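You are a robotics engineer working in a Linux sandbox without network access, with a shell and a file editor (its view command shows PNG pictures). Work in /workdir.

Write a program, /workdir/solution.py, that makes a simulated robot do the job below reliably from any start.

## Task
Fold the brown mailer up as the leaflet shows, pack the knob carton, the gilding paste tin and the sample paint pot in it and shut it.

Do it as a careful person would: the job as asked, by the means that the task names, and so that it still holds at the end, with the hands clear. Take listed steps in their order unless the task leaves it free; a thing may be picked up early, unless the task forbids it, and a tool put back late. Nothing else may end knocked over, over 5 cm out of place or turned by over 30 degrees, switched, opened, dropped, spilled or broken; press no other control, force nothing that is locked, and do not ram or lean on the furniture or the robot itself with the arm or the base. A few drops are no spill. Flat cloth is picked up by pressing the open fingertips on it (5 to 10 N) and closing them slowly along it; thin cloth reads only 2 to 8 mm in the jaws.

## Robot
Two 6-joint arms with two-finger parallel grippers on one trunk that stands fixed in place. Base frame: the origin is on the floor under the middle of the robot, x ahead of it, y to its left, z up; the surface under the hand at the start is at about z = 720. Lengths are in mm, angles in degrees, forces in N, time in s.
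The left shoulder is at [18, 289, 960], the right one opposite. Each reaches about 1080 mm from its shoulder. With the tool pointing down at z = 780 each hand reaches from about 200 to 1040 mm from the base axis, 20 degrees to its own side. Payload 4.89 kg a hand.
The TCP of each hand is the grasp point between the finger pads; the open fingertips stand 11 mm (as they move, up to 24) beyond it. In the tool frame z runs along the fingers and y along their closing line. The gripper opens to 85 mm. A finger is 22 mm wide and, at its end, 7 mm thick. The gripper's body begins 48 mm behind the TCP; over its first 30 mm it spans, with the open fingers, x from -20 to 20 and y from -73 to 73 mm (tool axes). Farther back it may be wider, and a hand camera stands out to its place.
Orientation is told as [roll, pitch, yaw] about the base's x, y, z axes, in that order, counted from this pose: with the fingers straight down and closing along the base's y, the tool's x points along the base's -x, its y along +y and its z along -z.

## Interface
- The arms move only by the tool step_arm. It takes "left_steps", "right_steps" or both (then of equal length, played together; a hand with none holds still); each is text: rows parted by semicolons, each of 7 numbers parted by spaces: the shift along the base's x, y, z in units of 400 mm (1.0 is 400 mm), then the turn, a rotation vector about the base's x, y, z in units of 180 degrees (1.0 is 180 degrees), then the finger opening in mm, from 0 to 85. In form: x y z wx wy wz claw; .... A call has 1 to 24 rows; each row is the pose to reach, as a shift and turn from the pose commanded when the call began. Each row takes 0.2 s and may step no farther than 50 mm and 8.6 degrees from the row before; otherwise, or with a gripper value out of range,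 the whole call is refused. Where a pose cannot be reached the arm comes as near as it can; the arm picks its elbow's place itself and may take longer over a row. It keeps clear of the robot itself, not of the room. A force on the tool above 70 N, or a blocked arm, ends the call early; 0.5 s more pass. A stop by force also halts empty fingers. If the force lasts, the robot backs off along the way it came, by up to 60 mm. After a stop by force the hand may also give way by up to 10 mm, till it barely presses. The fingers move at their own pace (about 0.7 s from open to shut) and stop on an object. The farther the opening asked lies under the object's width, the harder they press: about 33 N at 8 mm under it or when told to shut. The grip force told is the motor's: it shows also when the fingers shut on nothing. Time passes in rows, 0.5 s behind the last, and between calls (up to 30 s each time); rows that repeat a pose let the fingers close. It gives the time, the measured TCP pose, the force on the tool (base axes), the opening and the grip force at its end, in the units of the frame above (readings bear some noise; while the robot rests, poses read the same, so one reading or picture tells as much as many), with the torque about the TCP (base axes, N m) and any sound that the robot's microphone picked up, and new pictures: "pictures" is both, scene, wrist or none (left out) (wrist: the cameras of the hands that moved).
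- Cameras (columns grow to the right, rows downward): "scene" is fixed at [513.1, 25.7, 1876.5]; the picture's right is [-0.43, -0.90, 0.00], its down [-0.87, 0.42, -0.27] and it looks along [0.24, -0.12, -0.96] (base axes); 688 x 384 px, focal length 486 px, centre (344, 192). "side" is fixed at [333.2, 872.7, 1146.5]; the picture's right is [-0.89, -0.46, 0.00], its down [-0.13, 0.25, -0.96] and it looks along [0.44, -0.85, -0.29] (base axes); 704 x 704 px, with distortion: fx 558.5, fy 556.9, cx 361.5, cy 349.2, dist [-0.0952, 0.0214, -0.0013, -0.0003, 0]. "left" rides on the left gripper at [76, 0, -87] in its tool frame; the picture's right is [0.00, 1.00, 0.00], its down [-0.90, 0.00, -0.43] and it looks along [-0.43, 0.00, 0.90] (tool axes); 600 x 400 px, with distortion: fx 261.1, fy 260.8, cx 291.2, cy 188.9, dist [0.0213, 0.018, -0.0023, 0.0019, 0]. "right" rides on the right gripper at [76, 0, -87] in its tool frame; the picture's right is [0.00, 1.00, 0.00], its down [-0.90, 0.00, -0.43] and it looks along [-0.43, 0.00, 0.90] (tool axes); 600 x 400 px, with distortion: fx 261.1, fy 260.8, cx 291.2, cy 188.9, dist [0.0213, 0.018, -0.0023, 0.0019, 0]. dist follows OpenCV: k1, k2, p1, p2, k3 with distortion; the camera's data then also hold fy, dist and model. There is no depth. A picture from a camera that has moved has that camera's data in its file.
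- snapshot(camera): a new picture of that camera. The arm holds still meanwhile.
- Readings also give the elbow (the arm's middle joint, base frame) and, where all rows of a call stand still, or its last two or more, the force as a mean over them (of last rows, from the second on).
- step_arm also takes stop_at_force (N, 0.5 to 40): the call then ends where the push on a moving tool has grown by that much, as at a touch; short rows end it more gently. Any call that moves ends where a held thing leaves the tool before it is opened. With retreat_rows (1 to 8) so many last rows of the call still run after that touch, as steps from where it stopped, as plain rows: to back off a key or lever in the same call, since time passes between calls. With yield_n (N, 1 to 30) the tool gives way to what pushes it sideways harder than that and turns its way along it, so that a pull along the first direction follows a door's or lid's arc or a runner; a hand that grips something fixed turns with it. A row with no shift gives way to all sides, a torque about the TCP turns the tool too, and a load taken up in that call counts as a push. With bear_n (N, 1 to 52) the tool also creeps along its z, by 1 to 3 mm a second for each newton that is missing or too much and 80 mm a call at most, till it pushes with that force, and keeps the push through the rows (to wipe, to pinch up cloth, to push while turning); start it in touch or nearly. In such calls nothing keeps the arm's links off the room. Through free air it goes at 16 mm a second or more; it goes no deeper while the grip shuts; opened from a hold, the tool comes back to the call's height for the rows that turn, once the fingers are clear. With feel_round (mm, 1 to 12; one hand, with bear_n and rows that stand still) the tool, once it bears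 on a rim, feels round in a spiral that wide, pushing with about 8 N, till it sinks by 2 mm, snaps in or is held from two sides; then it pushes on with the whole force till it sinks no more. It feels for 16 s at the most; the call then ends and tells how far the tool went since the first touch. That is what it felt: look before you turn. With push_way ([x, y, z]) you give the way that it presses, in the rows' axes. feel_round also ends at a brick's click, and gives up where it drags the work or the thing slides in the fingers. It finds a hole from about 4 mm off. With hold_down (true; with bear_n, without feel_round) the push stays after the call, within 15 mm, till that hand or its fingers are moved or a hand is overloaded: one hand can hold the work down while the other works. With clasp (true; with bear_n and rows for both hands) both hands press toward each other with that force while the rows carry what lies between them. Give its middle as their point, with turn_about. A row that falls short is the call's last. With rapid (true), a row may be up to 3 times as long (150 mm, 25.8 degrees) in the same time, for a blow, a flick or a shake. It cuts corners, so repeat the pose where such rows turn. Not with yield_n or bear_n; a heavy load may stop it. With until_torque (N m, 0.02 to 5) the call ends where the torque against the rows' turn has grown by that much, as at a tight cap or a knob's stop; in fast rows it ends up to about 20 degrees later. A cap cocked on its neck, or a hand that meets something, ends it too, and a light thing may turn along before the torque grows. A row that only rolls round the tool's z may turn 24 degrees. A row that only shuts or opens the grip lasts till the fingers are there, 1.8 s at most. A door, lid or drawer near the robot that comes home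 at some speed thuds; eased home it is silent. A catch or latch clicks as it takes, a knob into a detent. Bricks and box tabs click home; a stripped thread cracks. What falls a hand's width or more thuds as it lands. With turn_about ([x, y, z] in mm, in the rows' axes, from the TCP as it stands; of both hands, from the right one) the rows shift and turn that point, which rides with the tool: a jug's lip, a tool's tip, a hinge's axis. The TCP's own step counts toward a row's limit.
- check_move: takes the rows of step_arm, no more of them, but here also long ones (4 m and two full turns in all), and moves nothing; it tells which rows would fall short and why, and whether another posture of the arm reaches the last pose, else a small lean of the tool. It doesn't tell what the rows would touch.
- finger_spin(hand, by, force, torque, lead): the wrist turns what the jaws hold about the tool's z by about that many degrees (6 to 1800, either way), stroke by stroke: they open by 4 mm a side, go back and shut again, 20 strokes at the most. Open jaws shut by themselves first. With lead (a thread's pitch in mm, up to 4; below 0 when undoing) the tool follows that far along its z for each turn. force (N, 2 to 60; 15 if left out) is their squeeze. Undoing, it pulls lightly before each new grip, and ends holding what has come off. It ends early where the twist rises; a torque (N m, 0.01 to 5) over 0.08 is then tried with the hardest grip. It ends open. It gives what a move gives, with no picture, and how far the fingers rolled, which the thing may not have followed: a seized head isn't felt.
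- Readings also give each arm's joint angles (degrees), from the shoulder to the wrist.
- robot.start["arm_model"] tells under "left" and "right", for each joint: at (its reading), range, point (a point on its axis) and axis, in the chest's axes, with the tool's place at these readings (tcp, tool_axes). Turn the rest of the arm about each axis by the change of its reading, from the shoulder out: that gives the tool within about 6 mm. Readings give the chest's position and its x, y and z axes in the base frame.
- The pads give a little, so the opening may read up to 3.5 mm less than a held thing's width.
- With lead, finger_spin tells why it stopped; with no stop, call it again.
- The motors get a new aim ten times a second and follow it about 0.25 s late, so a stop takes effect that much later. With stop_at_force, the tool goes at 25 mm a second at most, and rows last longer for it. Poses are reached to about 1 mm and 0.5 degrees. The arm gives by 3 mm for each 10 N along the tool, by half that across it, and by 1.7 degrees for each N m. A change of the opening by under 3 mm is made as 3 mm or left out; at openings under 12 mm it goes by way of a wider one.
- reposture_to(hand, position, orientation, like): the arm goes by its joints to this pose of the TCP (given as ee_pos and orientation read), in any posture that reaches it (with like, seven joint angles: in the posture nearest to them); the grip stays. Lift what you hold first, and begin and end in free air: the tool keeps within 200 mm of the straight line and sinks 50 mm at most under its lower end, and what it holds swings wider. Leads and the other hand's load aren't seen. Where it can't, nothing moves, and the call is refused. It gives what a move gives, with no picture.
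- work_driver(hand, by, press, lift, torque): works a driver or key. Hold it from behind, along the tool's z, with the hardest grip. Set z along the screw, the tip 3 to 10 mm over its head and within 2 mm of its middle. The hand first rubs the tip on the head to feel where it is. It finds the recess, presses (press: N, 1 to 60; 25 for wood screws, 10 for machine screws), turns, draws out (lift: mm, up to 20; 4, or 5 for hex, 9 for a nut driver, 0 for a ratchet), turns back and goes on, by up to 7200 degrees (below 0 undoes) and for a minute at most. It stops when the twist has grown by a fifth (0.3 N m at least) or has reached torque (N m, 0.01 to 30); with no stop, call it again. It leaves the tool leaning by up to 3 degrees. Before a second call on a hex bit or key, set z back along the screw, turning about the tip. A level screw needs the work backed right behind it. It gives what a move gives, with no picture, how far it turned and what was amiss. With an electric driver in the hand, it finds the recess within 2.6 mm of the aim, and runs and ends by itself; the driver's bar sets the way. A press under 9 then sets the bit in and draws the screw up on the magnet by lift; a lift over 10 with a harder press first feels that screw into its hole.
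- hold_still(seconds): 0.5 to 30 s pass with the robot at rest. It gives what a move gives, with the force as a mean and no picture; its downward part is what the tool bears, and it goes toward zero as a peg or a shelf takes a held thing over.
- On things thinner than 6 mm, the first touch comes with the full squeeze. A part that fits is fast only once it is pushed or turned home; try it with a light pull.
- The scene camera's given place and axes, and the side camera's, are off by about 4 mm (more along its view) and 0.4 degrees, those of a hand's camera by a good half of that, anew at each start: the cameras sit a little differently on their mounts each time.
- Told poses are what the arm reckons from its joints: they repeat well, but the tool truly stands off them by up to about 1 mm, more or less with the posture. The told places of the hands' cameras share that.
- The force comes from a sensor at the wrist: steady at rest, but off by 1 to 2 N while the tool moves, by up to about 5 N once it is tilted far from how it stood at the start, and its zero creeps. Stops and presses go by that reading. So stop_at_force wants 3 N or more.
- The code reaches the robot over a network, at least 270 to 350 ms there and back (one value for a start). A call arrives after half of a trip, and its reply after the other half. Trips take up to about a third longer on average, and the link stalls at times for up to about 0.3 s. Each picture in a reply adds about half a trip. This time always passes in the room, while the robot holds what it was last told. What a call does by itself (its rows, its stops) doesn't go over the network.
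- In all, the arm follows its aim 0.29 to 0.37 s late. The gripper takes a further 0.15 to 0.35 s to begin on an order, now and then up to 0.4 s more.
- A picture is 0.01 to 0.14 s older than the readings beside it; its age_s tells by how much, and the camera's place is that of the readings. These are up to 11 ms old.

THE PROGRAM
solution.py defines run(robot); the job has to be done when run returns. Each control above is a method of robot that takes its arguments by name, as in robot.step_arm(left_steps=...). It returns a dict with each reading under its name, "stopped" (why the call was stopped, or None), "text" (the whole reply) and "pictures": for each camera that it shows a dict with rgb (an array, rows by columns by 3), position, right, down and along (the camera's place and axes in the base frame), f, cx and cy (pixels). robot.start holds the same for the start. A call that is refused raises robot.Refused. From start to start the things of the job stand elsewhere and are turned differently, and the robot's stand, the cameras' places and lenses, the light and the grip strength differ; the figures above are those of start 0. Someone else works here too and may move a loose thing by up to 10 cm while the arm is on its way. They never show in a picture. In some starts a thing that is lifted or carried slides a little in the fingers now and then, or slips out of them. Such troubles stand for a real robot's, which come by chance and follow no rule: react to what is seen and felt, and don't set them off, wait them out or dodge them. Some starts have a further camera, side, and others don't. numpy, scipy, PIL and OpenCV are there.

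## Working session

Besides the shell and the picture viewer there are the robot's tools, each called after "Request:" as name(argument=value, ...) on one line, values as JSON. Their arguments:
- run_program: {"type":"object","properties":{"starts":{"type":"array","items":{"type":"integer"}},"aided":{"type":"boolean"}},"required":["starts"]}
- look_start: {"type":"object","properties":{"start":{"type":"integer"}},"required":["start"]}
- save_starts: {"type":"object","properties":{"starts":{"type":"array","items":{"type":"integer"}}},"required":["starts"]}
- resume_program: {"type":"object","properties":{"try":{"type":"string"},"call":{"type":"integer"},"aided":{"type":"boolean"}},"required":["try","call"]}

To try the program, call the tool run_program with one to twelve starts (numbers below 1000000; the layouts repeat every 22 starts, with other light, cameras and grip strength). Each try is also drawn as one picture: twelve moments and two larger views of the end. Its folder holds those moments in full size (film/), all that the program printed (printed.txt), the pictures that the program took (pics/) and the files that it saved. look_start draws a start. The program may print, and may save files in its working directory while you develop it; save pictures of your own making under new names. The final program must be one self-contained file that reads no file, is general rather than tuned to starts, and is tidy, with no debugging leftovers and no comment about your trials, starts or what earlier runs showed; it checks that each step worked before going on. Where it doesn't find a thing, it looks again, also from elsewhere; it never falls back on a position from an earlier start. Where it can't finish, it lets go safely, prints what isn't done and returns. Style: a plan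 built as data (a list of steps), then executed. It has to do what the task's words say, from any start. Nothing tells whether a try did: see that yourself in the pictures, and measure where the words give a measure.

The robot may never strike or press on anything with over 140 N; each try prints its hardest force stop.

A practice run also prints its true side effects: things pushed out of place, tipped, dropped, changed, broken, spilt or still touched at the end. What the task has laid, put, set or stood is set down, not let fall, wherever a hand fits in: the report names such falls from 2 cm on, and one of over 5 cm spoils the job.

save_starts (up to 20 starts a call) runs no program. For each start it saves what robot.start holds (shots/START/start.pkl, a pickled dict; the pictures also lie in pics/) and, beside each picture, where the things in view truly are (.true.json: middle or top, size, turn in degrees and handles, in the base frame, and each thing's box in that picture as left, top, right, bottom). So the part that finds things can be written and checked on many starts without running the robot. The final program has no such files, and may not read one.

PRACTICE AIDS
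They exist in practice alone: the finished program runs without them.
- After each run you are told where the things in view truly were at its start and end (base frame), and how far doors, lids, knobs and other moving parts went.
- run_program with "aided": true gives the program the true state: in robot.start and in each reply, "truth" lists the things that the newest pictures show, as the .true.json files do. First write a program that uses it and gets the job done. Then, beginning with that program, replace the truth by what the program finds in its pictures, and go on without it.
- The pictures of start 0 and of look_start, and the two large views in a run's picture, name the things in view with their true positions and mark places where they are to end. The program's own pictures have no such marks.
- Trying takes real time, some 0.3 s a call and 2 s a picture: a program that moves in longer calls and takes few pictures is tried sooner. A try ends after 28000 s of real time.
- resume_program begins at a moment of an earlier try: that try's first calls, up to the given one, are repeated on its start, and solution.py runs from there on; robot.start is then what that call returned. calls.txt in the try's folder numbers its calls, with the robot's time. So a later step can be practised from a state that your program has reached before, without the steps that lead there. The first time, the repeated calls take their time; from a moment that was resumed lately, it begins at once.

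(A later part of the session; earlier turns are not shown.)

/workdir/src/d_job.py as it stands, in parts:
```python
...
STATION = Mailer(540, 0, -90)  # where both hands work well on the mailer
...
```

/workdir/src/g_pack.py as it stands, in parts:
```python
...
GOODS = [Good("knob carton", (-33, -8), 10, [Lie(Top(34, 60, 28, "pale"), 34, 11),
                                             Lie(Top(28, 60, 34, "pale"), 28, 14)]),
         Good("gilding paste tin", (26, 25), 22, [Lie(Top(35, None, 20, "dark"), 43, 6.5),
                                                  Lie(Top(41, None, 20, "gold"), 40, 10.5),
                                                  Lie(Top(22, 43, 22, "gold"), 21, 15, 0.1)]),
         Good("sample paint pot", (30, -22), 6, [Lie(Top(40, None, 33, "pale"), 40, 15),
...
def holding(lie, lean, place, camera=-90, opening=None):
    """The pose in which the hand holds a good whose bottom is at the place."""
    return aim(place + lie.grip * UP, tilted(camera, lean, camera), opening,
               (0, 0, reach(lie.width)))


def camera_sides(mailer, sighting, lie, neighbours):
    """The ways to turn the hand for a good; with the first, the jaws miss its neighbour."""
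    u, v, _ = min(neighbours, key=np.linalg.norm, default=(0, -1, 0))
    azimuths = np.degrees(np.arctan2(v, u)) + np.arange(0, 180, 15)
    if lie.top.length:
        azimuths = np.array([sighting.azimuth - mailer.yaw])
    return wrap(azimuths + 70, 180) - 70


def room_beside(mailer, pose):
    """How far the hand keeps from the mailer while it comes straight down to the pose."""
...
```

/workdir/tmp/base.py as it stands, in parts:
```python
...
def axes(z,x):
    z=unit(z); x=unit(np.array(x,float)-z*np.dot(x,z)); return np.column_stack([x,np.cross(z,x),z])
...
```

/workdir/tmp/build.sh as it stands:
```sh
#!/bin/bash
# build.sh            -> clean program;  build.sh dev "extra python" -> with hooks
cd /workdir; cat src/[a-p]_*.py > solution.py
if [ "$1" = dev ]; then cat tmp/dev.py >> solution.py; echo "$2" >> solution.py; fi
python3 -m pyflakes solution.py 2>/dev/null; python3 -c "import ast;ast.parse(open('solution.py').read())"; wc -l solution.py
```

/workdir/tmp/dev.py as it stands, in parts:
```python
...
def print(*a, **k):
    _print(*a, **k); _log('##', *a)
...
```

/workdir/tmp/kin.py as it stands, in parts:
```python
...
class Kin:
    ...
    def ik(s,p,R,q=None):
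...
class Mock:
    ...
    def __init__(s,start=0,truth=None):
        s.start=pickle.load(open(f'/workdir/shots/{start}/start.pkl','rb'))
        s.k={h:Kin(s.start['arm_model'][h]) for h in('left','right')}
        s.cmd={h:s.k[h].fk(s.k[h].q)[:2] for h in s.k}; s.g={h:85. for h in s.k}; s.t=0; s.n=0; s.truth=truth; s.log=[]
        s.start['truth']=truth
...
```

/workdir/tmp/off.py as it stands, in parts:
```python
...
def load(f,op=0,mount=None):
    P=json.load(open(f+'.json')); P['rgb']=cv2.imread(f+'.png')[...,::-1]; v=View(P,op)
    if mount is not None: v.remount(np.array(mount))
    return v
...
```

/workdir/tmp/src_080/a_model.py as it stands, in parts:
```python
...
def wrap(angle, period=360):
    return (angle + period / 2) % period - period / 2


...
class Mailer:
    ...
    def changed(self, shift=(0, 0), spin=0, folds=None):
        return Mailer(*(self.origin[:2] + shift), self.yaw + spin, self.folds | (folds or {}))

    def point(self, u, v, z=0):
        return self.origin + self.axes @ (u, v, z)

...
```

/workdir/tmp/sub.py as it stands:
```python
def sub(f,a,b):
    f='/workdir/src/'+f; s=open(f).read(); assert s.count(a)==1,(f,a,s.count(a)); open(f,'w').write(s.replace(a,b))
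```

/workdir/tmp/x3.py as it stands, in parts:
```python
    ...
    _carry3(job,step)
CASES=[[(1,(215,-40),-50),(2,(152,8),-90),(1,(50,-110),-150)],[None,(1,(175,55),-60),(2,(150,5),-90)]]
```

```bash
cd /workdir; awk '/STEP pack the gilding/{f=1} f' runs/089_start132/log.txt | grep -v "sample paint" | head -48 | cut -d'|' -f1 | cut -c1-190; sed -n 1,155p src/a_model.py
```

```text
STEP pack the gilding paste tin after call 253
## pack the gilding paste tin
254 t675/223 r [470.6 230.8 389.5] F[-1.  1.  0.] w0.0/23  
255 snapshot right
   TOP ['gilding paste tin'] (35, None, 20) floor 9.0 r 290 0.55 [ 636. -436.  729.] az 0 err [  26. -263.] true z 741 yaw 120
   TOP ['gilding paste tin'] (41, None, 20) floor 9.0 r 290 0.44 [ 634. -436.  729.] az 0 err [  24. -263.] true z 741 yaw 120
   TOP ['gilding paste tin'] (22, 43, 22) floor 9.0 r 290 0.41 [ 824. -464.  729.] az 8 err [ 214. -291.] true z 741 yaw 120
256 t679/229 r [269.5 169.7 360.1] F[0. 1. 0.] w0.0/24  
257 snapshot right
   TOP ['gilding paste tin'] (35, None, 20) floor 9.0 r 290 0.63 [ 636. -442.  729.] az 0 err [  26. -269.] true z 741 yaw 120
   TOP ['gilding paste tin'] (41, None, 20) floor 9.0 r 290 0.68 [ 636. -442.  729.] az 0 err [  26. -269.] true z 741 yaw 120
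   TOP ['gilding paste tin'] (22, 43, 22) floor 9.0 r 290 0.80 [ 612. -178.  729.] az 120 err [ 2. -5.] true z 741 yaw 120
258 t683/235 r [177.3 116.6 179.2] F[-0.  1. -0.] w0.0/24  
259 snapshot right
   TOP ['gilding paste tin'] (35, None, 20) floor 9.0 r 110 0.73 [ 610. -180.  729.] az 0 err [ 0. -7.] true z 741 yaw 120
   TOP ['gilding paste tin'] (41, None, 20) floor 9.0 r 110 0.57 [ 612. -174.  729.] az 0 err [ 2. -1.] true z 741 yaw 120
   TOP ['gilding paste tin'] (22, 43, 22) floor 9.0 r 110 0.88 [ 610. -174.  729.] az 120 err [ 0. -1.] true z 741 yaw 120
   TOP ['gilding paste tin'] (35, None, 20) floor 0 r 10 0.66 [ 613. -177.  720.] az 0 err [ 3. -4.] true z 741 yaw 120
   TOP ['gilding paste tin'] (41, None, 20) floor 0 r 10 0.45 [ 612. -173.  720.] az 0 err [2. 0.] true z 741 yaw 120
   TOP ['gilding paste tin'] (22, 43, 22) floor 0 r 10 0.93 [ 611. -174.  720.] az 120 err [ 1. -1.] true z 741 yaw 120
260 t687/240 r [169.6  53.1 187.1] F[-1.  2.  0.] w41.2/0  
261 t692/245 r [169.6  52.8 112.9] F[-0.  1.  1.] w41.2/0 row 17 (right): F changed by as much as was  
##   setback: the fingers met something on their way round the gilding paste tin
262 t693/247 l [-259.6  -40.1  170.3] F[-0. -1.  0.] w0.0/32  
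263 t694/250 r [169.6  52.8 113. ] F[-0.  1.  0.] w41.2/0  
264 t696/253 l [-259.2  -40.3  240.5] F[-0. -2. -0.] w0.0/32  
265 t698/256 r [146.4  40.4 178.3] F[-1.  1. -1.] w41.2/0  
266 t702/260 l [-260.3  -39.6  170.2] F[-0. -1. -0.] w0.0/32 r [260.2 -40.3 169.8] F[-0.  1.  0.] w0.0/22  
267 t705/262 r [  0.1 -20.  249.5] F[-0.  2.  0.] w0.0/22  
268 snapshot right
269 t708/266 r [260.  -40.3 169.9] F[-1.  1. -0.] w0.0/22  
   LOOK look c269 [549.9   3. ] -88.7 share 0.99 fw=93.5 bw=88.1 lfe=85 lbe=81 low=90 lwt=80 liw=90 rfe=90 rbe=90 row=89 rwt=81 riw=90
   TRUE err [-0.1  0.2] 0.26 fw=89.3 bw=89.3 low=90 lwt=89 liw=90 rwt=93 riw=86
   TOP ['gilding paste tin'] (35, None, 20) floor 3.0 r 10 0.10 [581. -32. 723.] az 0 err [-29. 141.] true z 741 yaw 120
   TOP ['gilding paste tin'] (41, None, 20) floor 3.0 r 10 0.16 [578. -23. 723.] az 0 err [-32. 150.] true z 741 yaw 120
   TOP ['gilding paste tin'] (22, 43, 22) floor 3.0 r 10 0.25 [584. -27. 723.] az 90 err [-26. 146.] true z 741 yaw 120
   TOP ['gilding paste tin'] (35, None, 20) floor 3.0 r 70 0.49 [545.  67. 723.] az 0 err [-65. 240.] true z 741 yaw 120
   TOP ['gilding paste tin'] (41, None, 20) floor 3.0 r 70 0.29 [520.  71. 723.] az 0 err [-90. 244.] true z 741 yaw 120
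   TOP ['gilding paste tin'] (22, 43, 22) floor 3.0 r 70 0.49 [500.  35. 723.] az 92 err [-110.  208.] true z 741 yaw 120
270 t710/270 l [-259.9  -40.   170.3] F[-0. -1. -1.] w0.0/32 r [260.5 -40.3 169.9] F[-1.  1. -0.] w0.0/22  
271 t713/272 r [ 70.3 -50.1 289.2] F[0. 1. 0.] w0.0/22  
272 snapshot right
273 t716/276 r [260.3 -39.9 170.1] F[-0.  1.  0.] w0.0/22  
   LOOK look c273 [548.4   3.7] -89.0 share 0.95 fw=93.0 bw=87.7 lfe=85 lbe=80 low=92 lwt=79 liw=90 rfe=90 rbe=90 row=87 rwt=80 riw=90
   TRUE err [-0.7 -1.5] -0.19 low=90 lwt=89 liw=90 rfe=90 row=90 rwt=93 riw=86
   TOP ['gilding paste tin'] (35, None, 20) floor 3.0 r 10 0.06 [581. -23. 723.] az 0 err [-29. 150.] true z 741 yaw 120
   TOP ['gilding paste tin'] (41, None, 20) floor 3.0 r 10 0.13 [577. -22. 723.] az 0 err [-33. 151.] true z 741 yaw 120
   TOP ['gilding paste tin'] (22, 43, 22) floor 3.0 r 10 0.22 [583. -30. 723.] az 90 err [-27. 143.] true z 741 yaw 120
"""Fold the brown mailer as its leaflet shows, pack the three goods in it and shut it.

Lengths are in mm, angles in degrees, forces in N. Most places are told in the mailer's own
frame: u runs across it (to the robot's right once it lies square), v towards the lid, z up
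from the table. A side is -1 (left) or +1 (right).
"""
import re
from collections import namedtuple
from functools import partial

import cv2
import numpy as np
from scipy.ndimage import map_coordinates, uniform_filter1d
from scipy.spatial.transform import Rotation

TABLE = 720.0
UP = np.array([0.0, 0.0, 1.0])
LEFT, RIGHT = -1, 1
HAND = {LEFT: "left", RIGHT: "right"}


class Setback(Exception):
    """A step did not go as it should."""


def require(condition, complaint):
    if not condition:
        raise Setback(complaint)


# ---------------------------------------------------------------- geometry

def sind(angle):
    return np.sin(np.radians(angle))


def cosd(angle):
    return np.cos(np.radians(angle))


def unit(vector):
    return np.asarray(vector, float) / np.linalg.norm(vector)


def heading(azimuth):
    return np.array([cosd(azimuth), sind(azimuth), 0.0])


def wrap(angle, period=360):
    return (angle + period / 2) % period - period / 2


def turn(axis, angle):
    return cv2.Rodrigues(unit(axis) * np.radians(angle))[0]


# ---------------------------------------------------------------- the mailer

CARD = 3.0
Panel = namedtuple("Panel", "parent hinge azimuth outline")


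def mirrored(outline):
    return [(-u, v) for u, v in reversed(outline)]


def symmetric(outline):
    return outline + mirrored(outline)


def cut_blank():
    """The panels of the flat blank: each with a point on its crease and the way it points."""
    panels = {
        "base": Panel(None, (0, 0), 0, symmetric([(93.3, -56.5), (93.3, 56.5)])),
        "front wall": Panel("base", (0, -56.5), -90, symmetric([(90, -114), (90, -56.5)])),
        "back wall": Panel("base", (0, 56.5), 90, symmetric([(90, 56.5), (90, 114.7)])),
        "lid": Panel("back wall", (0, 114.7), 90, symmetric([(81.7, 114.7), (81.7, 224.4)])),
        "tuck": Panel("lid", (0, 224.4), 90,
                      symmetric([(76.5, 224.4), (76.5, 260), (72, 270.6), (61.5, 275)])),
    }
    ear = [(90, 59.5), (139, 59.5), (141, 61.5), (141, 97.5), (117, 110.5), (90, 112)]
    right_half = [
        ("front ear", "front wall", 90, [(u, -v) for u, v in reversed(ear)]),
        ("back ear", "back wall", 90, ear),
        ("outer wall", "base", 93.3, [(93.3, -58), (151.3, -58), (151.3, 58), (93.3, 58)]),
        ("wall top", "outer wall", 151.3, [(151.3, -54), (158, -54), (158, 54), (151.3, 54)]),
        ("inner wall", "wall top", 158, [(158, -54), (213.5, -51), (213.5, 51), (158, 54)]),
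        ("wing", "lid", 81.7, [(81.7, 116), (100, 123), (115, 138), (127, 158), (130, 170),
                               (130, 199), (88, 214), (81.7, 220)]),
    ]
    for side, hand in HAND.items():
        for name, parent, crease, outline in right_half:
            panels[f"{hand} {name}"] = Panel(
                parent if parent in panels else f"{hand} {parent}", (side * crease, 0),
                90 - 90 * side, outline if side > 0 else mirrored(outline))
    return panels


def rim_points(outline, spacing=5.0):
    """Points along an anticlockwise outline, each with the outward direction there."""
    points, normals = [], []
    for start, end in zip(outline, outline[1:] + outline[:1]):
        edge = np.subtract(end, start)
        count = max(1, round(np.linalg.norm(edge) / spacing))
        points += [start + edge * (k + 0.5) / count for k in range(count)]
        normals += [unit([edge[1], -edge[0]])] * count
    return np.array(points), np.array(normals)


PANELS = cut_blank()
RIMS = {name: rim_points(panel.outline) for name, panel in PANELS.items()}


class Mailer:
    """Where the mailer lies, and how far each crease is folded."""

    def __init__(self, x, y, yaw, folds=None):
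        self.origin = np.array([x, y, TABLE])
        self.yaw = wrap(yaw)
        self.axes = turn(UP, yaw)
        self.folds = dict.fromkeys(list(PANELS)[1:], 0.0) | (folds or {})

    def changed(self, shift=(0, 0), spin=0, folds=None):
        return Mailer(*(self.origin[:2] + shift), self.yaw + spin, self.folds | (folds or {}))

    def point(self, u, v, z=0):
        return self.origin + self.axes @ (u, v, z)

    def local(self, point):
        return (point - self.origin) @ self.axes

    def placements(self):
        """For each panel, the rotation and shift that take its flat middle plane to the room."""
        placed = {"base": (self.axes, self.origin + UP * CARD / 2)}
        for name, angle in self.folds.items():
            panel = PANELS[name]
            axes, shift = placed[panel.parent]
            fold = turn(heading(panel.azimuth - 90), angle)
            hinge = np.array([*panel.hinge, 0])
            placed[name] = (axes @ fold, shift + axes @ (hinge - fold @ hinge))
        return placed

    def faces(self):
        """The corners of each panel, on both of its faces."""
        return [np.vstack([np.array(PANELS[name].outline) @ axes[:, :2].T + shift + axes[:, 2] * z
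                           for z in (-CARD / 2, CARD / 2)])
                for name, (axes, shift) in self.placements().items()]

    def rims(self):
        """Rim points of all panels, with the outward direction and the panel's normal."""
        parts = [(RIMS[name][0] @ axes[:, :2].T + shift, RIMS[name][1] @ axes[:, :2].T,
                  np.tile(axes[:, 2], (len(RIMS[name][0]), 1)))
                 for name, (axes, shift) in self.placements().items()]
        return [np.vstack(part) for part in zip(*parts)]
```

View /workdir/runs/089_start132/film.png

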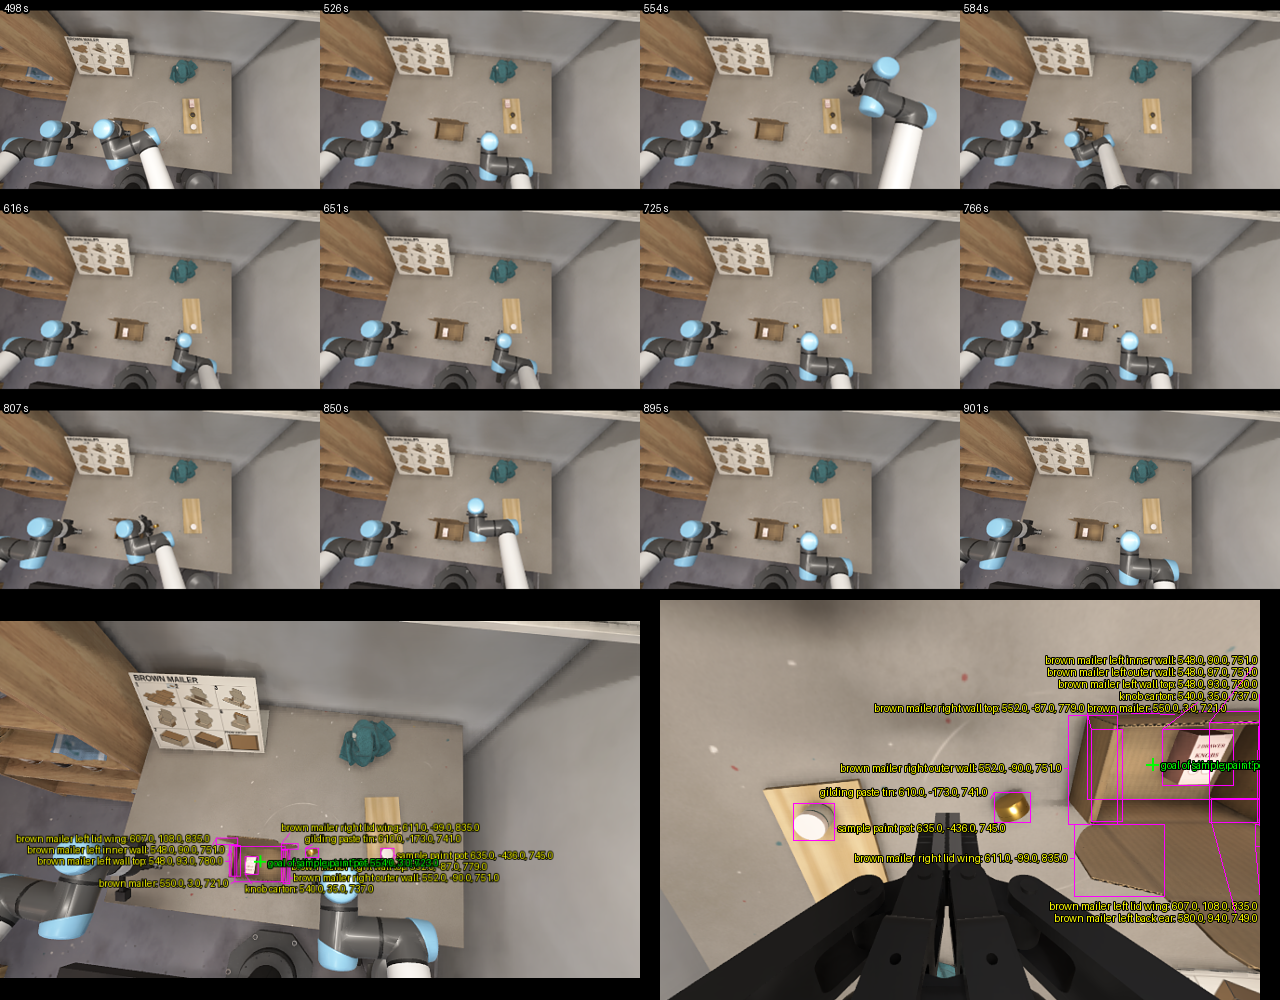

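```bash
cd /workdir; cat src/c_arms.py src/d_job.py; sed -n 1,60p tmp/kin.py; cat tmp/room.py
```

```text
# ---------------------------------------------------------------- moving the hands

Pose = namedtuple("Pose", "position axes opening", defaults=(None, None, None))
STAY = Pose()
FINGERS_DOWN = np.diag([-1.0, 1.0, -1.0])
REACH = 23.5  # from the TCP to the shut fingertips


def reach(opening):
    return np.interp(opening, [0, 15, 30, 45, 60, 70, 85], [REACH, 23.8, 23.1, 21.4, 18.6, 16.1, 11])


def tilted(azimuth, angle, camera):
    """Tool axes: fingers down, the camera on the given side, the wrist then leant to azimuth."""
    x = heading(camera)
    return turn(heading(azimuth + 90), angle) @ np.column_stack([x, np.cross(-UP, x), -UP])


def upright(camera=-90):
    return tilted(0, 0, camera)


def pitched(angle):
    """The turn that leans the wrist towards the front of the mailer."""
    return turn((1, 0, 0), angle)


def aim(point, axes, opening=None, tip=(0, 0, REACH)):
    """The pose that puts a point of the tool, usually the shut fingertips, on the given point."""
    return Pose(np.asarray(point, float) - axes @ tip, axes, opening)


def shifted(pose, shift):
    return pose._replace(position=pose.position + shift)


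def lean_and_spin(side, axes):
    """An orientation as a lean and a spin about the vertical that stays in the wrist's range."""
    lean = np.cross(-UP, axes[:, 2])
    lean *= np.arctan2(np.linalg.norm(lean), -axes[2, 2]) / (np.linalg.norm(lean) + 1e-12)
    spun = cv2.Rodrigues(-lean)[0] @ axes @ FINGERS_DOWN
    spin = np.degrees(np.arctan2(spun[1, 0], spun[0, 0]))
    return np.r_[np.degrees(lean[:2]), wrap(spin - 35 * side) + 35 * side]


def orientation(lean_x, lean_y, spin):
    lean = cv2.Rodrigues(np.radians([lean_x, lean_y, 0.0]))[0]
    return lean @ turn(UP, spin) @ FINGERS_DOWN


class Arms:
    """The two hands. Poses and forces are told in `frame`, a Mailer; speeds in mm a row."""

    def __init__(self, robot, frame):
        self.robot, self.frame, self.reply = robot, frame, robot.start
        self.aims = {side: self.measured(side, min(self.width(side), 85)) for side in HAND}
        self.pushes = {}
        self.clicks = 0

    def reading(self, side, name):
        return np.array(self.reply[f"{HAND[side]}_{name}"], float)

    def measured(self, side, opening):
        axes = Rotation.from_euler("xyz", self.reading(side, "orientation"), degrees=True)
        return Pose(self.reading(side, "ee_pos"), axes.as_matrix() @ FINGERS_DOWN, opening)

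    def width(self, side):
        return float(self.reading(side, "gripper_width"))

    def force(self, side):
        return self.reading(side, "contact_force") @ self.frame.axes

    def local(self, pose):
        return Pose(self.frame.local(pose.position), self.frame.axes.T @ pose.axes, pose.opening)

    def pose(self, side):
        return self.local(self.aims[side])

    def lag(self, side):
        return np.linalg.norm(self.reading(side, "ee_pos") - self.aims[side].position)

    def take_stock(self, side):
        """Count further moves from where the hand really is."""
        self.aims[side] = self.measured(side, self.aims[side].opening)

    def rows(self, side, path, speed):
        position, axes, opening = self.aims[side]
        start, rows = np.r_[position, lean_and_spin(side, axes)], []
        for pose in path:
            end = start.copy()
            if pose.position is not None:
                end[:3] = self.frame.point(*pose.position)
            if pose.axes is not None:
                end[3:] = lean_and_spin(side, self.frame.axes @ pose.axes)
            if pose.opening is not None:
                opening = pose.opening
            way = end - start
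            angle = np.linalg.norm(way[3:5]) + abs(way[5])
            count = int(np.ceil(max(np.linalg.norm(way[:3]) / speed, angle / 8.4, 1) - 1e-6))
            rows += [Pose(row[:3], orientation(*row[3:]), opening)
                     for row in np.linspace(start, end, count + 1)[1:]]
            start = end
        return rows

    def as_text(self, side, rows):
        position, axes, _ = self.aims[side]
        numbers = [[*(row.position - position) / 400,
                    *Rotation.from_matrix(row.axes @ axes.T).as_rotvec() / np.pi, row.opening]
                   for row in rows]
        return "; ".join(" ".join(f"{number:.5f}" for number in row) for row in numbers)

    def move(self, paths, speed=40, carrying=False, **options):
        """Lead each hand through its poses. Tells whether a touch that was asked for ended it."""
        rows = {side: self.rows(side, path, speed) for side, path in paths.items()}
        count = max(map(len, rows.values()))
        for first in range(0, count, 24):
            part = {side: (own + own[-1:] * count)[first:min(first + 24, count)]
                    for side, own in rows.items()}
            steps = {f"{HAND[side]}_steps": self.as_text(side, part[side]) for side in part}
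            self.reply = self.robot.step_arm(**steps, **options)
            self.clicks += "click" in str(self.reply.get("heard"))
            self.aims.update({side: own[-1] for side, own in part.items()})
            stopped = self.reply["stopped"]
            short = "bear_n" not in options and max(map(self.lag, part)) > 30
            if stopped or short or "bear_n" in options:
                for side in part:
                    self.take_stock(side)
            if stopped and "held thing left" in stopped:
                require(not carrying, "the load slipped out of the fingers")
                done = first + int(re.search(r"\d+", stopped + "1")[0])
                rest = {side: list(map(self.local, own[done:] or own[-1:]))
                        for side, own in rows.items()}
                return self.move(rest, speed, **options)
            if stopped or short:
                require(stopped, "a hand fell short of its way")
                require("stop_at_force" in options, f"a hand was stopped: {stopped}")
                return True
        return False

    def travel(self, paths, speed=40):
        """Move to poses in free air, and make up for what earlier pushes have left over."""
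        self.move(paths, speed)
        ends = {side: self.pose(side) for side in paths}
        astray = {side: [ends[side]] for side in paths if self.lag(side) > 2}
        for side in paths:
            if self.lag(side) > 0.9:
                self.take_stock(side)
        if astray:
            self.move(astray, speed)

    def ease(self, side):
        """Stop pressing, so that the hand does not leap forward once it is free."""
        here = self.measured(side, self.aims[side].opening)
        self.move({side: [self.local(here), STAY]}, 10)

    def touch(self, side, pose, force=3):
        return self.move({side: [pose]}, 3, stop_at_force=force)

    def grip(self, side, opening):
        self.move({side: [Pose(opening=opening)]})
        return self.width(side)

    def bear(self, side, force, way=-UP):
        """Push on what the hand touches, and keep the push while the other hand works."""
        self.pushes[side] = unit(way)
        self.move({side: [STAY] * 5}, bear_n=force, hold_down=True,
                  push_way=[float(part) for part in self.frame.axes @ unit(way)])

    def hold_down(self, side, u, v, axes, force, brace=(0, 0), height=70, thickness=CARD):
        """Pin something to the table. The push slants to make up for the give of the arm."""
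        spot = np.array([u, v, thickness])
        clearance = 7 + 11 * np.hypot(*axes[:2, 2])
        self.travel({side: [aim(spot - axes[:, 2] * height, axes, 0),
                            aim(spot + clearance * UP, axes)]})
        require(self.touch(side, aim((u, v, -3), axes), 4), "nothing under the holding hand")
        self.bear(side, force, np.array([0.02 + 0.1 * side, -0.26, -1]) + (*brace, 0))

    def back_off(self, side, distance=70):
        """End a push, if there is one, and draw the hand back along its fingers."""
        position, axes, _ = self.pose(side)
        position = position - 20 * self.pushes.pop(side, np.zeros(3))
        self.move({side: [Pose(position), Pose(position - distance * axes[:, 2])]}, 20)
        self.take_stock(side)

    def view(self, camera, reply=None):
        """What a camera shows now, or showed in an earlier reply."""
        reply = reply or self.robot.snapshot(camera=camera)
        return View(reply["pictures"][camera], self.reply.get(f"{camera}_gripper_width"))


# ---------------------------------------------------------------- keeping track

STATION = Mailer(540, 0, -90)  # where both hands work well on the mailer
FROM_ABOVE = [Pose(place, upright(), 0) for place in ((0, -20, 250), (70, -50, 290), (-70, -50, 290))]
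GOOD_FIT, FAIR_FIT = 0.75, 0.6
Fit = namedtuple("Fit", "share mailer")


def parked(side):
    return Pose(np.array([side * 260, -40, 170]), upright(), 0)


class Job:
    """The arms, and what is known of the mailer, the goods in it and the right hand's camera."""

    def __init__(self, robot):
        self.arms = Arms(robot, STATION)
        self.mailer = STATION
        self.mount = np.zeros(6)
        self.packed = []

    def park(self, *sides):
        """Take the hands up, out to their sides and round the lid to the front."""
        paths = {}
        for side in sides or HAND:
            u, v, z = self.arms.pose(side).position
            paths[side] = [Pose((u, v, max(z, 160))), Pose((side * 260, v, max(z, 160)), upright()),
                           parked(side)]
        self.arms.travel(paths)

    def view_from(self, pose):
        self.arms.travel({RIGHT: [pose]})
        view = self.arms.view("right")
        view.remount(self.mount)
        return view

    def explain(self, view, mailer, expected):
        """The state of the mailer that fits the view best, and how well it does."""
        trials = [search_folds(view, start, expected)
                  for start in (mailer.changed(folds=expected), mailer)]
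        mailer = max(trials, key=view.agreement)
        loose = [name for name, angle in mailer.folds.items()
                 if angle > 8 or name in expected or (name == "lid" and angle != 0)]
        mailer, _, share = fit_mailer([view], mailer, loose)
        return Fit(share, mailer)

    def look(self, expected=None, lookouts=FROM_ABOVE):
        """Measure the mailer afresh; the expected creases may stand at any angle."""
        expected = expected or {}
        self.park()
        folded = {name: angle for name, angle in self.mailer.folds.items() if angle > 8}
        fits = []
        for lookout in lookouts:
            view = self.view_from(lookout)
            fits.append(self.explain(view, self.mailer, expected))
            if fits[-1].share < GOOD_FIT:
                moved = search_place([view], self.mailer.changed(folds=expected), range(-40, 41, 4))
                moved = moved.changed(folds=self.mailer.folds)
                fits += [self.explain(view, moved, names) for names in (expected, folded | expected)]
            best = max(fits, key=lambda fit: fit.share)
            if best.share >= GOOD_FIT:
                break
        self.arms.travel({RIGHT: [parked(RIGHT)]})
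        require(best.share >= FAIR_FIT, "the mailer cannot be made out")
        self.mailer = self.arms.frame = best.mailer
        return view
import numpy as np, pickle
from scipy.spatial.transform import Rotation as Rot
R0=np.diag([-1.,1,-1])
def rv2m(v):
    t=np.linalg.norm(v)
    if t<1e-12: return np.eye(3)
    k=v/t; K=np.array([[0,-k[2],k[1]],[k[2],0,-k[0]],[-k[1],k[0],0]])
    return np.eye(3)+np.sin(t)*K+(1-np.cos(t))*K@K
J=[0,1,3,4,5,6]
class Kin:
    def __init__(s,m,chest=(0,0,960)):
        s.at=np.array(m['at'])[J]; s.rng=np.array(m['range'])[J]; s.pt=np.array(m['point'])[J]+chest
        s.ax=np.array(m['axis'])[J]; s.ax/=np.linalg.norm(s.ax,axis=1)[:,None]
        s.tcp=np.array(m['tcp'])+chest; s.Rt=Rot.from_matrix(np.array(m['tool_axes']).T).as_matrix(); s.q=s.at.copy()
    def fk(s,q):
        R=np.eye(3); t=np.zeros(3); P=[]; A=[]
        for i in range(6):
            p=R@s.pt[i]+t; a=R@s.ax[i]; P.append(p); A.append(a)
            Q=rv2m(a*np.radians(q[i]-s.at[i])); R=Q@R; t=Q@(t-p)+p
        return R@s.tcp+t,R@s.Rt,np.array(P),np.array(A)
    def ik(s,p,R,q=None):
        q=(s.q if q is None else q).copy()
        for it in range(40):
            p0,Q,P,A=s.fk(q)
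            e=np.r_[p-p0,200*Rot.from_matrix(R@Q.T).as_rotvec()]
            if np.linalg.norm(e)<0.05: break
            Jm=np.vstack([np.cross(A,p0-P).T,200*A.T])
            d=np.degrees(np.linalg.solve(Jm.T@Jm+25*np.eye(6),Jm.T@e))
            d*=min(1,15/np.abs(d).max())
            q=np.clip(q+d,s.rng[:,0]+3,s.rng[:,1]-3)
        return q,np.linalg.norm(e)
def hand_pts(g):
    """sample spheres (x,y,z,r) of the gripper in the tool frame"""
    h=g/2; ly=h-5.5; lz=np.sqrt(57.5**2-ly**2); zj=60.9+lz-138.4; tip=zj+45
    S=[]
    for sg in(-1,1):
        for z in np.linspace(tip-3.5,tip-34,7):
            for x in(-7.5,0,7.5): S.append((x,sg*(h+3.5),z,3.5))
        for z in np.linspace(tip-11,tip-34,5):
            for x in(-5,5): S.append((x,sg*(h+8.5),z,4.5))
        a=np.array([h+7.6,zj]); b=np.array([h+25.6,zj-6.5]); c=np.array([55.5+(62-55.5)*min(1,g/45),-64-24*g/85]); d=np.array([13.2,-77.5])
        for t in np.linspace(0,1,4):
            for x in(-8,8): S.append((x,sg*(a+(b-a)*t)[0],(a+(b-a)*t)[1],6.5))
        for t in np.linspace(0,1,7):
            for x in(-8,8): S.append((x,sg*(b+(c-b)*t)[0],(b+(c-b)*t)[1],7))
            for x in(-13,13): S.append((x,sg*(a+(d-a)*t)[0],(a+(d-a)*t)[1],6.5))
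        for z in(-78,-95,-112):
            for x in(-18,18): S.append((x,sg*24,z,18))
    S+=[(0,0,-135,40),(0,0,-160,40),(0,0,-190,40),(84,0,-104,22),(55,0,-120,12),(-55,0,-110,20)]
    return np.array(S)
def body(k,q,g):
    p,R,P,A=k.fk(q); H=hand_pts(g)
    S=[np.c_[p+H[:,:3]@R.T,H[:,3]]]
    z=R[:,2]; w3=P[5]-z*100; w2=P[4]; w1=P[3]
    n2=(w3-w2)/np.linalg.norm(w3-w2); n1=(w2-w1)/np.linalg.norm(w2-w1)
    for a,b,r in((w3+z*50,w3-z*25,42),(w3,w2-n2*25,42),(w2,w1-n1*25,42),(w1,P[2],42),(P[2],P[1],58)):
        n=int(np.linalg.norm(b-a)/25)+2
        S.append(np.c_[a+(b-a)*np.linspace(0,1,n)[:,None],np.full(n,r)])
    return np.vstack(S)
class Mock:
exec(open('/workdir/tmp/off.py').read())
m=STATION.changed(folds={n:90 for n in STATION.folds if 'wall' in n or 'ear' in n})
for g in GOODS[1:]:
  lie=g.lies[0]
  for p in [(118,-20),(118,15),(135,20),(150,5),(150,45),(130,-80),(50,-82),(50,-110),(190,40),(450,200)]:
    p=np.array([*p,0.]); cs=camera_sides(m,None,lie,[]); r=[room_beside(m,holding(lie,g.lean,p,c,lie.width+20)) for c in cs]
    k=max(range(len(cs)),key=lambda i:min(r[i],15)); print(g.name[:4],p[:2],'->',cs[k],round(r[k],1))
```

```bash
cd /workdir; cat tmp/sub.py; cat tmp/res.py; python3 - <<'E'
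exec(open('tmp/sub.py').read())
sub('src/g_pack.py','''    return wrap(azimuths + 70, 180) - 70
''','''    easy = wrap(azimuths + 70, 180) - 70
    opposite = wrap(easy + 235) - 55
    return [*easy, *opposite[abs(opposite + 55) < 140]]
''')
E
tmp/build.sh; cat > tmp/room2.py <<'E'
exec(open('/workdir/tmp/off.py').read())
import pickle
exec(open('/workdir/tmp/kin.py').read().split('class Mock')[0])
import glob
st=pickle.load(open(glob.glob('/workdir/shots/0/start.pkl')[0],'rb'))
k=Kin(st['arm_model']['right'])
m=STATION.changed(folds={n:90 for n in STATION.folds if 'wall' in n or 'ear' in n})
g=GOODS[1]; lie=g.lies[2]
for p in [(176,62),(140,30),(130,-40),(50,-100),(150,90)]:
  for az in (120,150,0,30,60,90):
    p3=np.array([*p,0.]); s=namedtuple('S','azimuth')(az)
    cs=camera_sides(m,s,lie,[]); r=[room_beside(m,holding(lie,g.lean,p3,c,lie.width+20)) for c in cs]
    i=max(range(len(cs)),key=lambda i:min(r[i],15))
    q=None
    for c in np.linspace(-90,cs[i],12):
        P=holding(lie,g.lean,p3,c); q,e=k.ik(m.point(*P.position),m.axes@P.axes,q)
    print(p,az,np.round(cs),np.round(r,1),'->',cs[i],'ik',round(e,1),q.round())
E
python3 tmp/room2.py
```

```text
def sub(f,a,b):
    f='/workdir/src/'+f; s=open(f).read(); assert s.count(a)==1,(f,a,s.count(a)); open(f,'w').write(s.replace(a,b))
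"""res.py FIRST LAST run_dir[:call] ...   -> dev build that resumes at PLAN[FIRST]; prints the call numbers"""
import sys,re,pickle,subprocess,glob
first,last=int(sys.argv[1]),sys.argv[2]
G={}; exec(''.join(open(f).read() for f in sorted(glob.glob('/workdir/src/[a-p]_*.py'))),G); title=G['PLAN'][first].title; R={}; extra=''
for a in sys.argv[3:]:
    if '=' in a or a.startswith('exec'): extra+='\n'+a; continue
    d,_,c=a.partition(':'); d=glob.glob('/workdir/runs/'+d)[0]
    c=int(c) if c else int(re.search(r'STEP %s after call (\d+)'%re.escape(title),open(d+'/log.txt').read())[1])
    f=max(x for x in glob.glob(d+'/state_*.pkl') if int(x[-7:-4])<=c)
    o,yaw,folds,mount=pickle.load(open(f,'rb')); t=float([l for l in open(d+'/calls.txt') if l.split()[0]==str(c)][0].split()[1])
    R[t]=(c,[round(float(x),2) for x in o],round(float(yaw),2),{k:round(float(v),1) for k,v in folds.items()},[round(float(x),3) for x in mount]); print(d.split('/')[-1],'call',c,'t',t,f[-13:])
subprocess.run(['/workdir/tmp/build.sh','dev','FIRST=%d; LAST=%s; RESUME=%r%s'%(first,last,R,extra)])
1414 solution.py
(176, 62) 120 [-150.] [4.2] -> -150.0 ik 0.0 [ 21.  37. 109. 149. 112.  80.]
(176, 62) 150 [-120.] [3.] -> -120.0 ik 0.0 [ 18.  36. 117. 168. 106.  46.]
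(176, 62) 0 [-90.] [1.6] -> -90.0 ik 0.0 [ 13.  35. 122. 179.  95.  13.]
(176, 62) 30 [-60.] [16.9] -> -60.0 ik 0.0 [  7.  34. 124. 179.  82. -21.]
(176, 62) 60 [-30.] [28.2] -> -30.0 ik 0.0 [  3.  33. 121. 167.  72. -55.]
(176, 62) 90 [0.] [40.] -> 0.0 ik 0.0 [  1.  34. 114. 148.  68. -89.]
(140, 30) 120 [-150.] [1.6] -> -150.0 ik 0.0 [ 25.  36. 109. 148. 112.  85.]
(140, 30) 150 [-120.] [2.9] -> -120.0 ik 0.0 [ 23.  35. 118. 167. 108.  51.]
(140, 30) 0 [-90.] [11.6] -> -90.0 ik 0.0 [ 19.  35. 124. 179.  97.  17.]
(140, 30) 30 [-60.] [13.3] -> -60.0 ik 0.0 [ 12.  34. 126. 181.  83. -16.]
(140, 30) 60 [-30.] [13.3] -> -30.0 ik 0.0 [  7.  33. 124. 171.  73. -51.]
(140, 30) 90 [0.] [2.3] -> 0.0 ik 0.0 [  5.  33. 118. 152.  68. -84.]
(130, -40) 120 [-150.] [11.6] -> -150.0 ik 0.0 [ 30.  32. 117. 150. 112.  90.]
(130, -40) 150 [-120.] [6.3] -> -120.0 ik 0.0 [ 28.  32. 126. 169. 109.  56.]
(130, -40) 0 [-90.] [8.2] -> -90.0 ik 0.0 [ 23.  32. 132. 184.  98.  21.]
(130, -40) 30 [-60.] [7.6] -> -60.0 ik 0.0 [ 16.  31. 135. 187.  85. -13.]
(130, -40) 60 [-30.] [14.9] -> -30.0 ik 0.0 [ 10.  29. 134. 177.  73. -48.]
(130, -40) 90 [0.] [25.5] -> 0.0 ik 0.0 [  7.  28. 128. 159.  68. -82.]
(50, -100) 120 [-150.] [12.6] -> -150.0 ik 0.0 [ 40.  33. 114. 143. 112. 101.]
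(50, -100) 150 [-120.] [21.7] -> -120.0 ik 0.0 [ 40.  32. 122. 162. 111.  68.]
(50, -100) 0 [-90.] [34.6] -> -90.0 ik 0.0 [ 36.  32. 130. 179. 103.  34.]
(50, -100) 30 [-60.] [21.7] -> -60.0 ik 0.0 [ 30.  31. 134. 187.  90.  -0.]
(50, -100) 60 [-30.] [14.4] -> -30.0 ik 0.0 [ 23.  30. 134. 182.  77. -35.]
(50, -100) 90 [0.] [11.6] -> 0.0 ik 0.0 [ 19.  29. 130. 166.  69. -70.]
(150, 90) 120 [-150.] [1.2] -> -150.0 ik 0.0 [ 22.  40. 102. 145. 112.  82.]
(150, 90) 150 [-120.] [1.5] -> -120.0 ik 0.0 [ 20.  39. 110. 163. 107.  48.]
(150, 90) 0 [-90.] [10.7] -> -90.0 ik 0.0 [ 16.  38. 116. 175.  96.  14.]
(150, 90) 30 [-60.] [3.3] -> -60.0 ik 0.0 [ 10.  37. 118. 176.  83. -19.]
(150, 90) 60 [-30.] [8.3] -> -30.0 ik 0.0 [  5.  36. 115. 165.  72. -53.]
(150, 90) 90 [0.] [12.2] -> 0.0 ik 0.0 [  4.  37. 108. 147.  68. -86.]Traceback (most recent call last):
  File "<stdin>", line 2, in <module>
  File "<string>", line 2, in sub
FileNotFoundError: [Errno 2] No such file or directory: '/workdir/src/src/g_pack.py'
```

```bash
cd /workdir; python3 - <<'E'
exec(open('tmp/sub.py').read())
sub('g_pack.py','''    return wrap(azimuths + 70, 180) - 70
''','''    easy = wrap(azimuths + 70, 180) - 70
    opposite = wrap(easy + 235) - 55
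    return [*easy, *opposite[abs(opposite + 55) < 155]]
''')
E
tmp/build.sh; python3 tmp/room2.py
```

```text
1416 solution.py
(176, 62) 120 [-150.   30.] [ 4.2 33.8] -> 30.0 ik 0.0 [   2.   36.  105.  130.   71. -120.]
(176, 62) 150 [-120.   60.] [ 3.  20.7] -> 60.0 ik 0.0 [   5.   39.   95.  116.   77. -147.]
(176, 62) 0 [-90.  90.] [ 1.6 12.6] -> 90.0 ik 0.0 [  10.   42.   89.  109.   86. -171.]
(176, 62) 30 [-60.] [16.9] -> -60.0 ik 0.0 [  7.  34. 124. 179.  82. -21.]
(176, 62) 60 [-30.] [28.2] -> -30.0 ik 0.0 [  3.  33. 121. 167.  72. -55.]
(176, 62) 90 [   0. -180.] [40.   5.7] -> 0.0 ik 0.0 [  1.  34. 114. 148.  68. -89.]
(140, 30) 120 [-150.   30.] [1.6 4.7] -> 30.0 ik 0.0 [   6.   35.  108.  134.   70. -116.]
(140, 30) 150 [-120.   60.] [2.9 2.3] -> -120.0 ik 0.0 [ 23.  35. 118. 167. 108.  51.]
(140, 30) 0 [-90.  90.] [11.6 15. ] -> 90.0 ik 0.0 [  13.   40.   92.  111.   85. -168.]
(140, 30) 30 [-60.] [13.3] -> -60.0 ik 0.0 [ 12.  34. 126. 181.  83. -16.]
(140, 30) 60 [-30.] [13.3] -> -30.0 ik 0.0 [  7.  33. 124. 171.  73. -51.]
(140, 30) 90 [   0. -180.] [2.3 2.1] -> 0.0 ik 0.0 [  5.  33. 118. 152.  68. -84.]
(130, -40) 120 [-150.   30.] [11.6 12.3] -> 30.0 ik 0.0 [   8.   29.  119.  140.   70. -114.]
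(130, -40) 150 [-120.   60.] [6.3 7.7] -> 60.0 ik 0.0 [  11.   32.  110.  125.   76. -141.]
(130, -40) 0 [-90.  90.] [8.2 8.3] -> 90.0 ik 0.0 [  16.   35.  103.  117.   84. -165.]
(130, -40) 30 [-60.] [7.6] -> -60.0 ik 0.0 [ 16.  31. 135. 187.  85. -13.]
(130, -40) 60 [-30.] [14.9] -> -30.0 ik 0.0 [ 10.  29. 134. 177.  73. -48.]
(130, -40) 90 [   0. -180.] [25.5 11.6] -> 0.0 ik 0.0 [  7.  28. 128. 159.  68. -82.]
(50, -100) 120 [-150.   30.] [12.6 12.1] -> -150.0 ik 0.0 [ 40.  33. 114. 143. 112. 101.]
(50, -100) 150 [-120.   60.] [21.7 12.1] -> -120.0 ik 0.0 [ 40.  32. 122. 162. 111.  68.]
(50, -100) 0 [-90.  90.] [34.6 12.1] -> -90.0 ik 0.0 [ 36.  32. 130. 179. 103.  34.]
(50, -100) 30 [-60.] [21.7] -> -60.0 ik 0.0 [ 30.  31. 134. 187.  90.  -0.]
(50, -100) 60 [-30.] [14.4] -> -30.0 ik 0.0 [ 23.  30. 134. 182.  77. -35.]
(50, -100) 90 [   0. -180.] [11.6 13. ] -> -180.0 ik 0.0 [ 38.  35. 106. 127. 107. 130.]
(150, 90) 120 [-150.   30.] [ 1.2 25.2] -> 30.0 ik 0.0 [   5.   39.   98.  128.   70. -117.]
(150, 90) 150 [-120.   60.] [ 1.5 36.1] -> 60.0 ik 0.0 [   7.   43.   88.  114.   77. -145.]
(150, 90) 0 [-90.  90.] [10.7 24.6] -> 90.0 ik 0.0 [  11.   46.   82.  106.   86. -170.]
(150, 90) 30 [-60.] [3.3] -> -60.0 ik 0.0 [ 10.  37. 118. 176.  83. -19.]
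(150, 90) 60 [-30.] [8.3] -> -30.0 ik 0.0 [  5.  36. 115. 165.  72. -53.]
(150, 90) 90 [   0. -180.] [12.2  2.5] -> 0.0 ik 0.0 [  4.  37. 108. 147.  68. -86.]
```

```bash
cd /workdir; sed -i 's/abs(opposite + 55) < 155/abs(opposite + 55) < 140/' src/g_pack.py; sed -i 's/\[None,(1,(175,55),-60),(2,(150,5),-90)\]/[None,None,(2,(150,5),-90)]/; s/<SPLIT\]/<SPLIT]/' tmp/x3.py; python3 tmp/res.py 11 None 089_start132 "SPLIT=5100" "exec('''$(cat tmp/x3.py)''')"; python3 -c "
import pickle;print(pickle.load(open('shots/0/start.pkl','rb'))['arm_model']['right']['range'])"
```

```text
1529 solution.py
089_start132 call 253 t 671.7 state_225.pkl
[[-170.0, 170.0], [-95.0, 112.0], [0.0, 0.0], [2.0, 164.0], [-66.0, 273.0], [-170.0, 170.0], [-175.0, 175.0]]
```

Request:
resume_program(try="089_start132", call=253, aided=true)

```text
start 132: the program crashed; ended at 800 s after 47 calls; force stops 0; side effects: none; picture: runs/090_start132/film.png
truly, at the start (base frame, mm): brown mailer middle [739.0, -103.0, 721.0], turned -107.0 degrees; knob carton middle [803.0, -414.0, 743.0], turned 97.0 degrees; brown mailer inside top [743.0, -104.0, 723.0], turned -107.0 degrees; gilding paste tin middle [719.0, -425.0, 739.0], turned 97.0 degrees; sample paint pot middle [635.0, -436.0, 745.0], turned 97.0 degrees; brown mailer left front ear middle [693.0, 32.0, 721.0], turned to -0.0 degrees (shut 90.0, open 0.0); brown mailer front wall middle [658.0, -78.0, 721.0], turned to 0.0 degrees (shut 90.0, open 0.0); brown mailer left outer wall middle [776.0, 14.0, 721.0], turned to -0.0 degrees (shut 90.0, open 0.0); brown mailer left wall top middle [785.0, 45.0, 721.0], turned to 0.0 degrees (shut 90.0, open 0.0); brown mailer left inner wall middle [795.0, 75.0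, 721.0], turned to 0.0 degrees (shut 90.0, open 0.0); brown mailer right front ear middle [624.0, -187.0, 721.0], turned to -0.0 degrees (shut 90.0, open 0.0); brown mailer left back ear middle [854.0, -19.0, 721.0], turned to 0.0 degrees (shut 90.0, open 0.0); brown mailer back wall middle [821.0, -129.0, 721.0], turned to -0.0 degrees (shut 90.0, open 0.0); brown mailer right outer wall middle [702.0, -220.0, 721.0], turned to -0.0 degrees (shut 90.0, open 0.0); brown mailer right wall top middle [692.0, -251.0, 721.0], turned to 0.0 degrees (shut 90.0, open 0.0); order board middle [719.0, -425.0, 724.0], turned 97.0 degrees
truly, at the end (base frame, mm): 
truly, parts that move: brown mailer left front ear turns from 90 (shut) to 0 (open) degrees: -0 at the start, -0 to -0 on the way, -0 at the end; brown mailer front wall turns from 90 (shut) to 0 (open) degrees: 0 at the start, 0 to 89.2 on the way, 89.2 at the end; brown mailer left outer wall turns from 90 (shut) to 0 (open) degrees: -0 at the start, -0 to 89.5 on the way, 89.5 at the end; brown mailer left wall top turns from 90 (shut) to 0 (open) degrees: 0 at the start, 0 to 89.3 on the way, 89.3 at the end; brown mailer left inner wall turns from 90 (shut) to 0 (open) degrees: 0 at the start, 0 to 90 on the way, 90 at the end; brown mailer right front ear turns from 90 (shut) to 0 (open) degrees: -0 at the start, -0 to 89.5 on the way, 89.5 at the end; brown mailer left back ear turns from 90 (shut) to 0 (open) degrees: 0 at the start, 0 to 89.5 on the way, 89.5 at the end; brown mailer back wall turns from 90 (shut) to 0 (open) degrees: -0 at the start, -0 to 89.2 on the way, 89.2 at the end
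pack the gilding paste tin
Traceback (most recent call last):
  File "solution.py", line 1498, in run
    spy=_Spy(robot); _run(spy); AFTER(_JOB); _print('sim %.0f real %.0f calls %d'%(spy.time,_time.time()-_T0,spy.n))
                     ~~~~^^^^^
  File "solution.py", line 1411, in run
    carry_out(job, step)
    ~~~~~~~~~^^^^^^^^^^^
  File "<string>", line 25, in carry_out
  File "<string>", line 17, in tip_good
TypeError: 'NoneType' object is not subscriptable
```

```bash
cd /workdir; grep -v "TOP" runs/090_start132/log.txt | cut -d'|' -f1 | cut -c1-150 | tail -48
```

```text
255 snapshot right
256 t679/202 r [270.  170.1 359.7] F[-0.  1. -0.] w0.0/34  
257 snapshot right
258 t683/207 r [175.8 114.9 179.2] F[0. 1. 0.] w0.0/34  
259 snapshot right
260 t688/213 r [184.7  61.4 186.5] F[0. 1. 0.] w41.2/0  
261 t694/218 r [184.9  60.1  67. ] F[-0.  1. -0.] w41.2/0  
262 t696/220 r [184.9  59.7  37.1] F[-0.  1.  1.] w41.2/0  
263 t699/223 r [184.9  59.7  37.2] F[-0.  1.  0.] w21.3/19  
264 t705/231 r [167.1 -31.1 119.2] F[-1.  2. -0.] w21.3/20  
265 t709/236 r [ 25.9  15.2 119.3] F[-0.  1. -0.] w21.3/19  
266 t712/241 r [25.9 15.6 57.2] F[-1.  1.  0.] w21.3/20  
267 t715/244 r [26.  15.8 40.1] F[-1.  1.  1.] w21.3/20 row 8 (right): F changed by as much as was a 
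268 t716/247 r [26.  15.7 40.1] F[-1.  1.  0.] w27.2/0  
269 t720/251 r [165.2 -34.  118.4] F[-1.  2. -0.] w27.2/0  
270 t722/253 l [-259.7  -39.9  170.5] F[-0. -2.  0.] w0.0/32 r [259.8 -40.6 170.3] F[-1.  1. -0.] w0.0/33  
271 t726/256 r [  0.9 -20.2 250.4] F[-0.  2.  0.] w0.0/33  
272 snapshot right
273 t730/261 r [259.5 -40.4 169.4] F[-1.  1. -0.] w0.0/33  
   LOOK look c273 [549.6   2.9] -88.8 share 0.97 fw=93.1 bw=88.0 lfe=85 lbe=82 low=90 lwt=80 liw=90 rfe=90 rbe=90 row=89 rwt=81 riw=90
   TRUE err [-0.  -0.4] 0.08 fw=89.2 bw=89.2 low=90 lwt=89 liw=90 rwt=93 riw=86
274 t733/264 r [469.5 229.9 390.2] F[-0.  1. -0.] w0.0/33  
275 snapshot right
276 t736/268 r [435.6  95.3 133.6] F[-0.  1.  0.] w60.0/0  
277 t739/270 r [435.6  95.1  43.7] F[0. 1. 0.] w60.0/0  
278 t741/272 r [435.6  95.   43.9] F[-0.  1.  3.] w39.5/21  
279 t747/279 r [339.5  -9.4 102. ] F[-0.  1. -1.] w39.5/20  
280 t749/281 r [339.3  -9.4  36.3] F[-1.  1.  4.] w39.5/20  
281 t751/283 r [339.2  -9.5  35.2] F[-1.  1. -0.] w60.0/0  
282 t753/285 r [339.3 -10.2 104.8] F[-0.  1. -0.] w60.0/0  
283 t755/287 r [330.   -9.1  62.3] F[-0.  1. -0.] w60.0/0  
284 t757/288 r [330.   -9.9  33.2] F[-0.  0. -0.] w60.0/0  
285 t758/290 r [330.  -10.1  33.2] F[ 0.  1. -0.] w39.5/21  
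286 t764/296 r [355.4 -10.5  34.9] F[-1.  1.  1.] w39.5/20  
287 t766/297 r [355.4 -10.5  35. ] F[-1.  1.  1.] w60.0/0  
288 t768/299 r [412.8 -10.2  75. ] F[-1.  1.  1.] w60.0/0  
289 t773/304 r [339.8 -10.2 200.3] F[ 0.  1. -0.] w0.0/33  
290 t774/306 r [340.2  19.4 259.8] F[-0.  1. -1.] w0.0/33  
291 snapshot right
292 t779/311 r [331.9 -11.2  65.9] F[-0.  1. -1.] w60.0/0  
293 t781/312 r [332.1 -11.2  37.5] F[ 0.  1. -0.] w60.0/0  
294 t783/314 r [332.1 -11.3  37.4] F[ 0.  1. -0.] w38.8/20  
295 t789/322 r [357.6 -11.1  34.9] F[-1.  1.  0.] w38.8/20  
296 t790/324 r [357.7 -11.   35. ] F[-1.  1.  1.] w60.8/0  
297 t793/326 r [415.2 -11.4  75.8] F[0. 1. 0.] w60.8/0  
298 t798/331 r [339.9  -9.5 199.5] F[-0.  0. -0.] w0.0/33  
299 t799/333 r [339.9  20.5 259.1] F[ 0.  1. -0.] w0.0/35  
300 snapshot right
```

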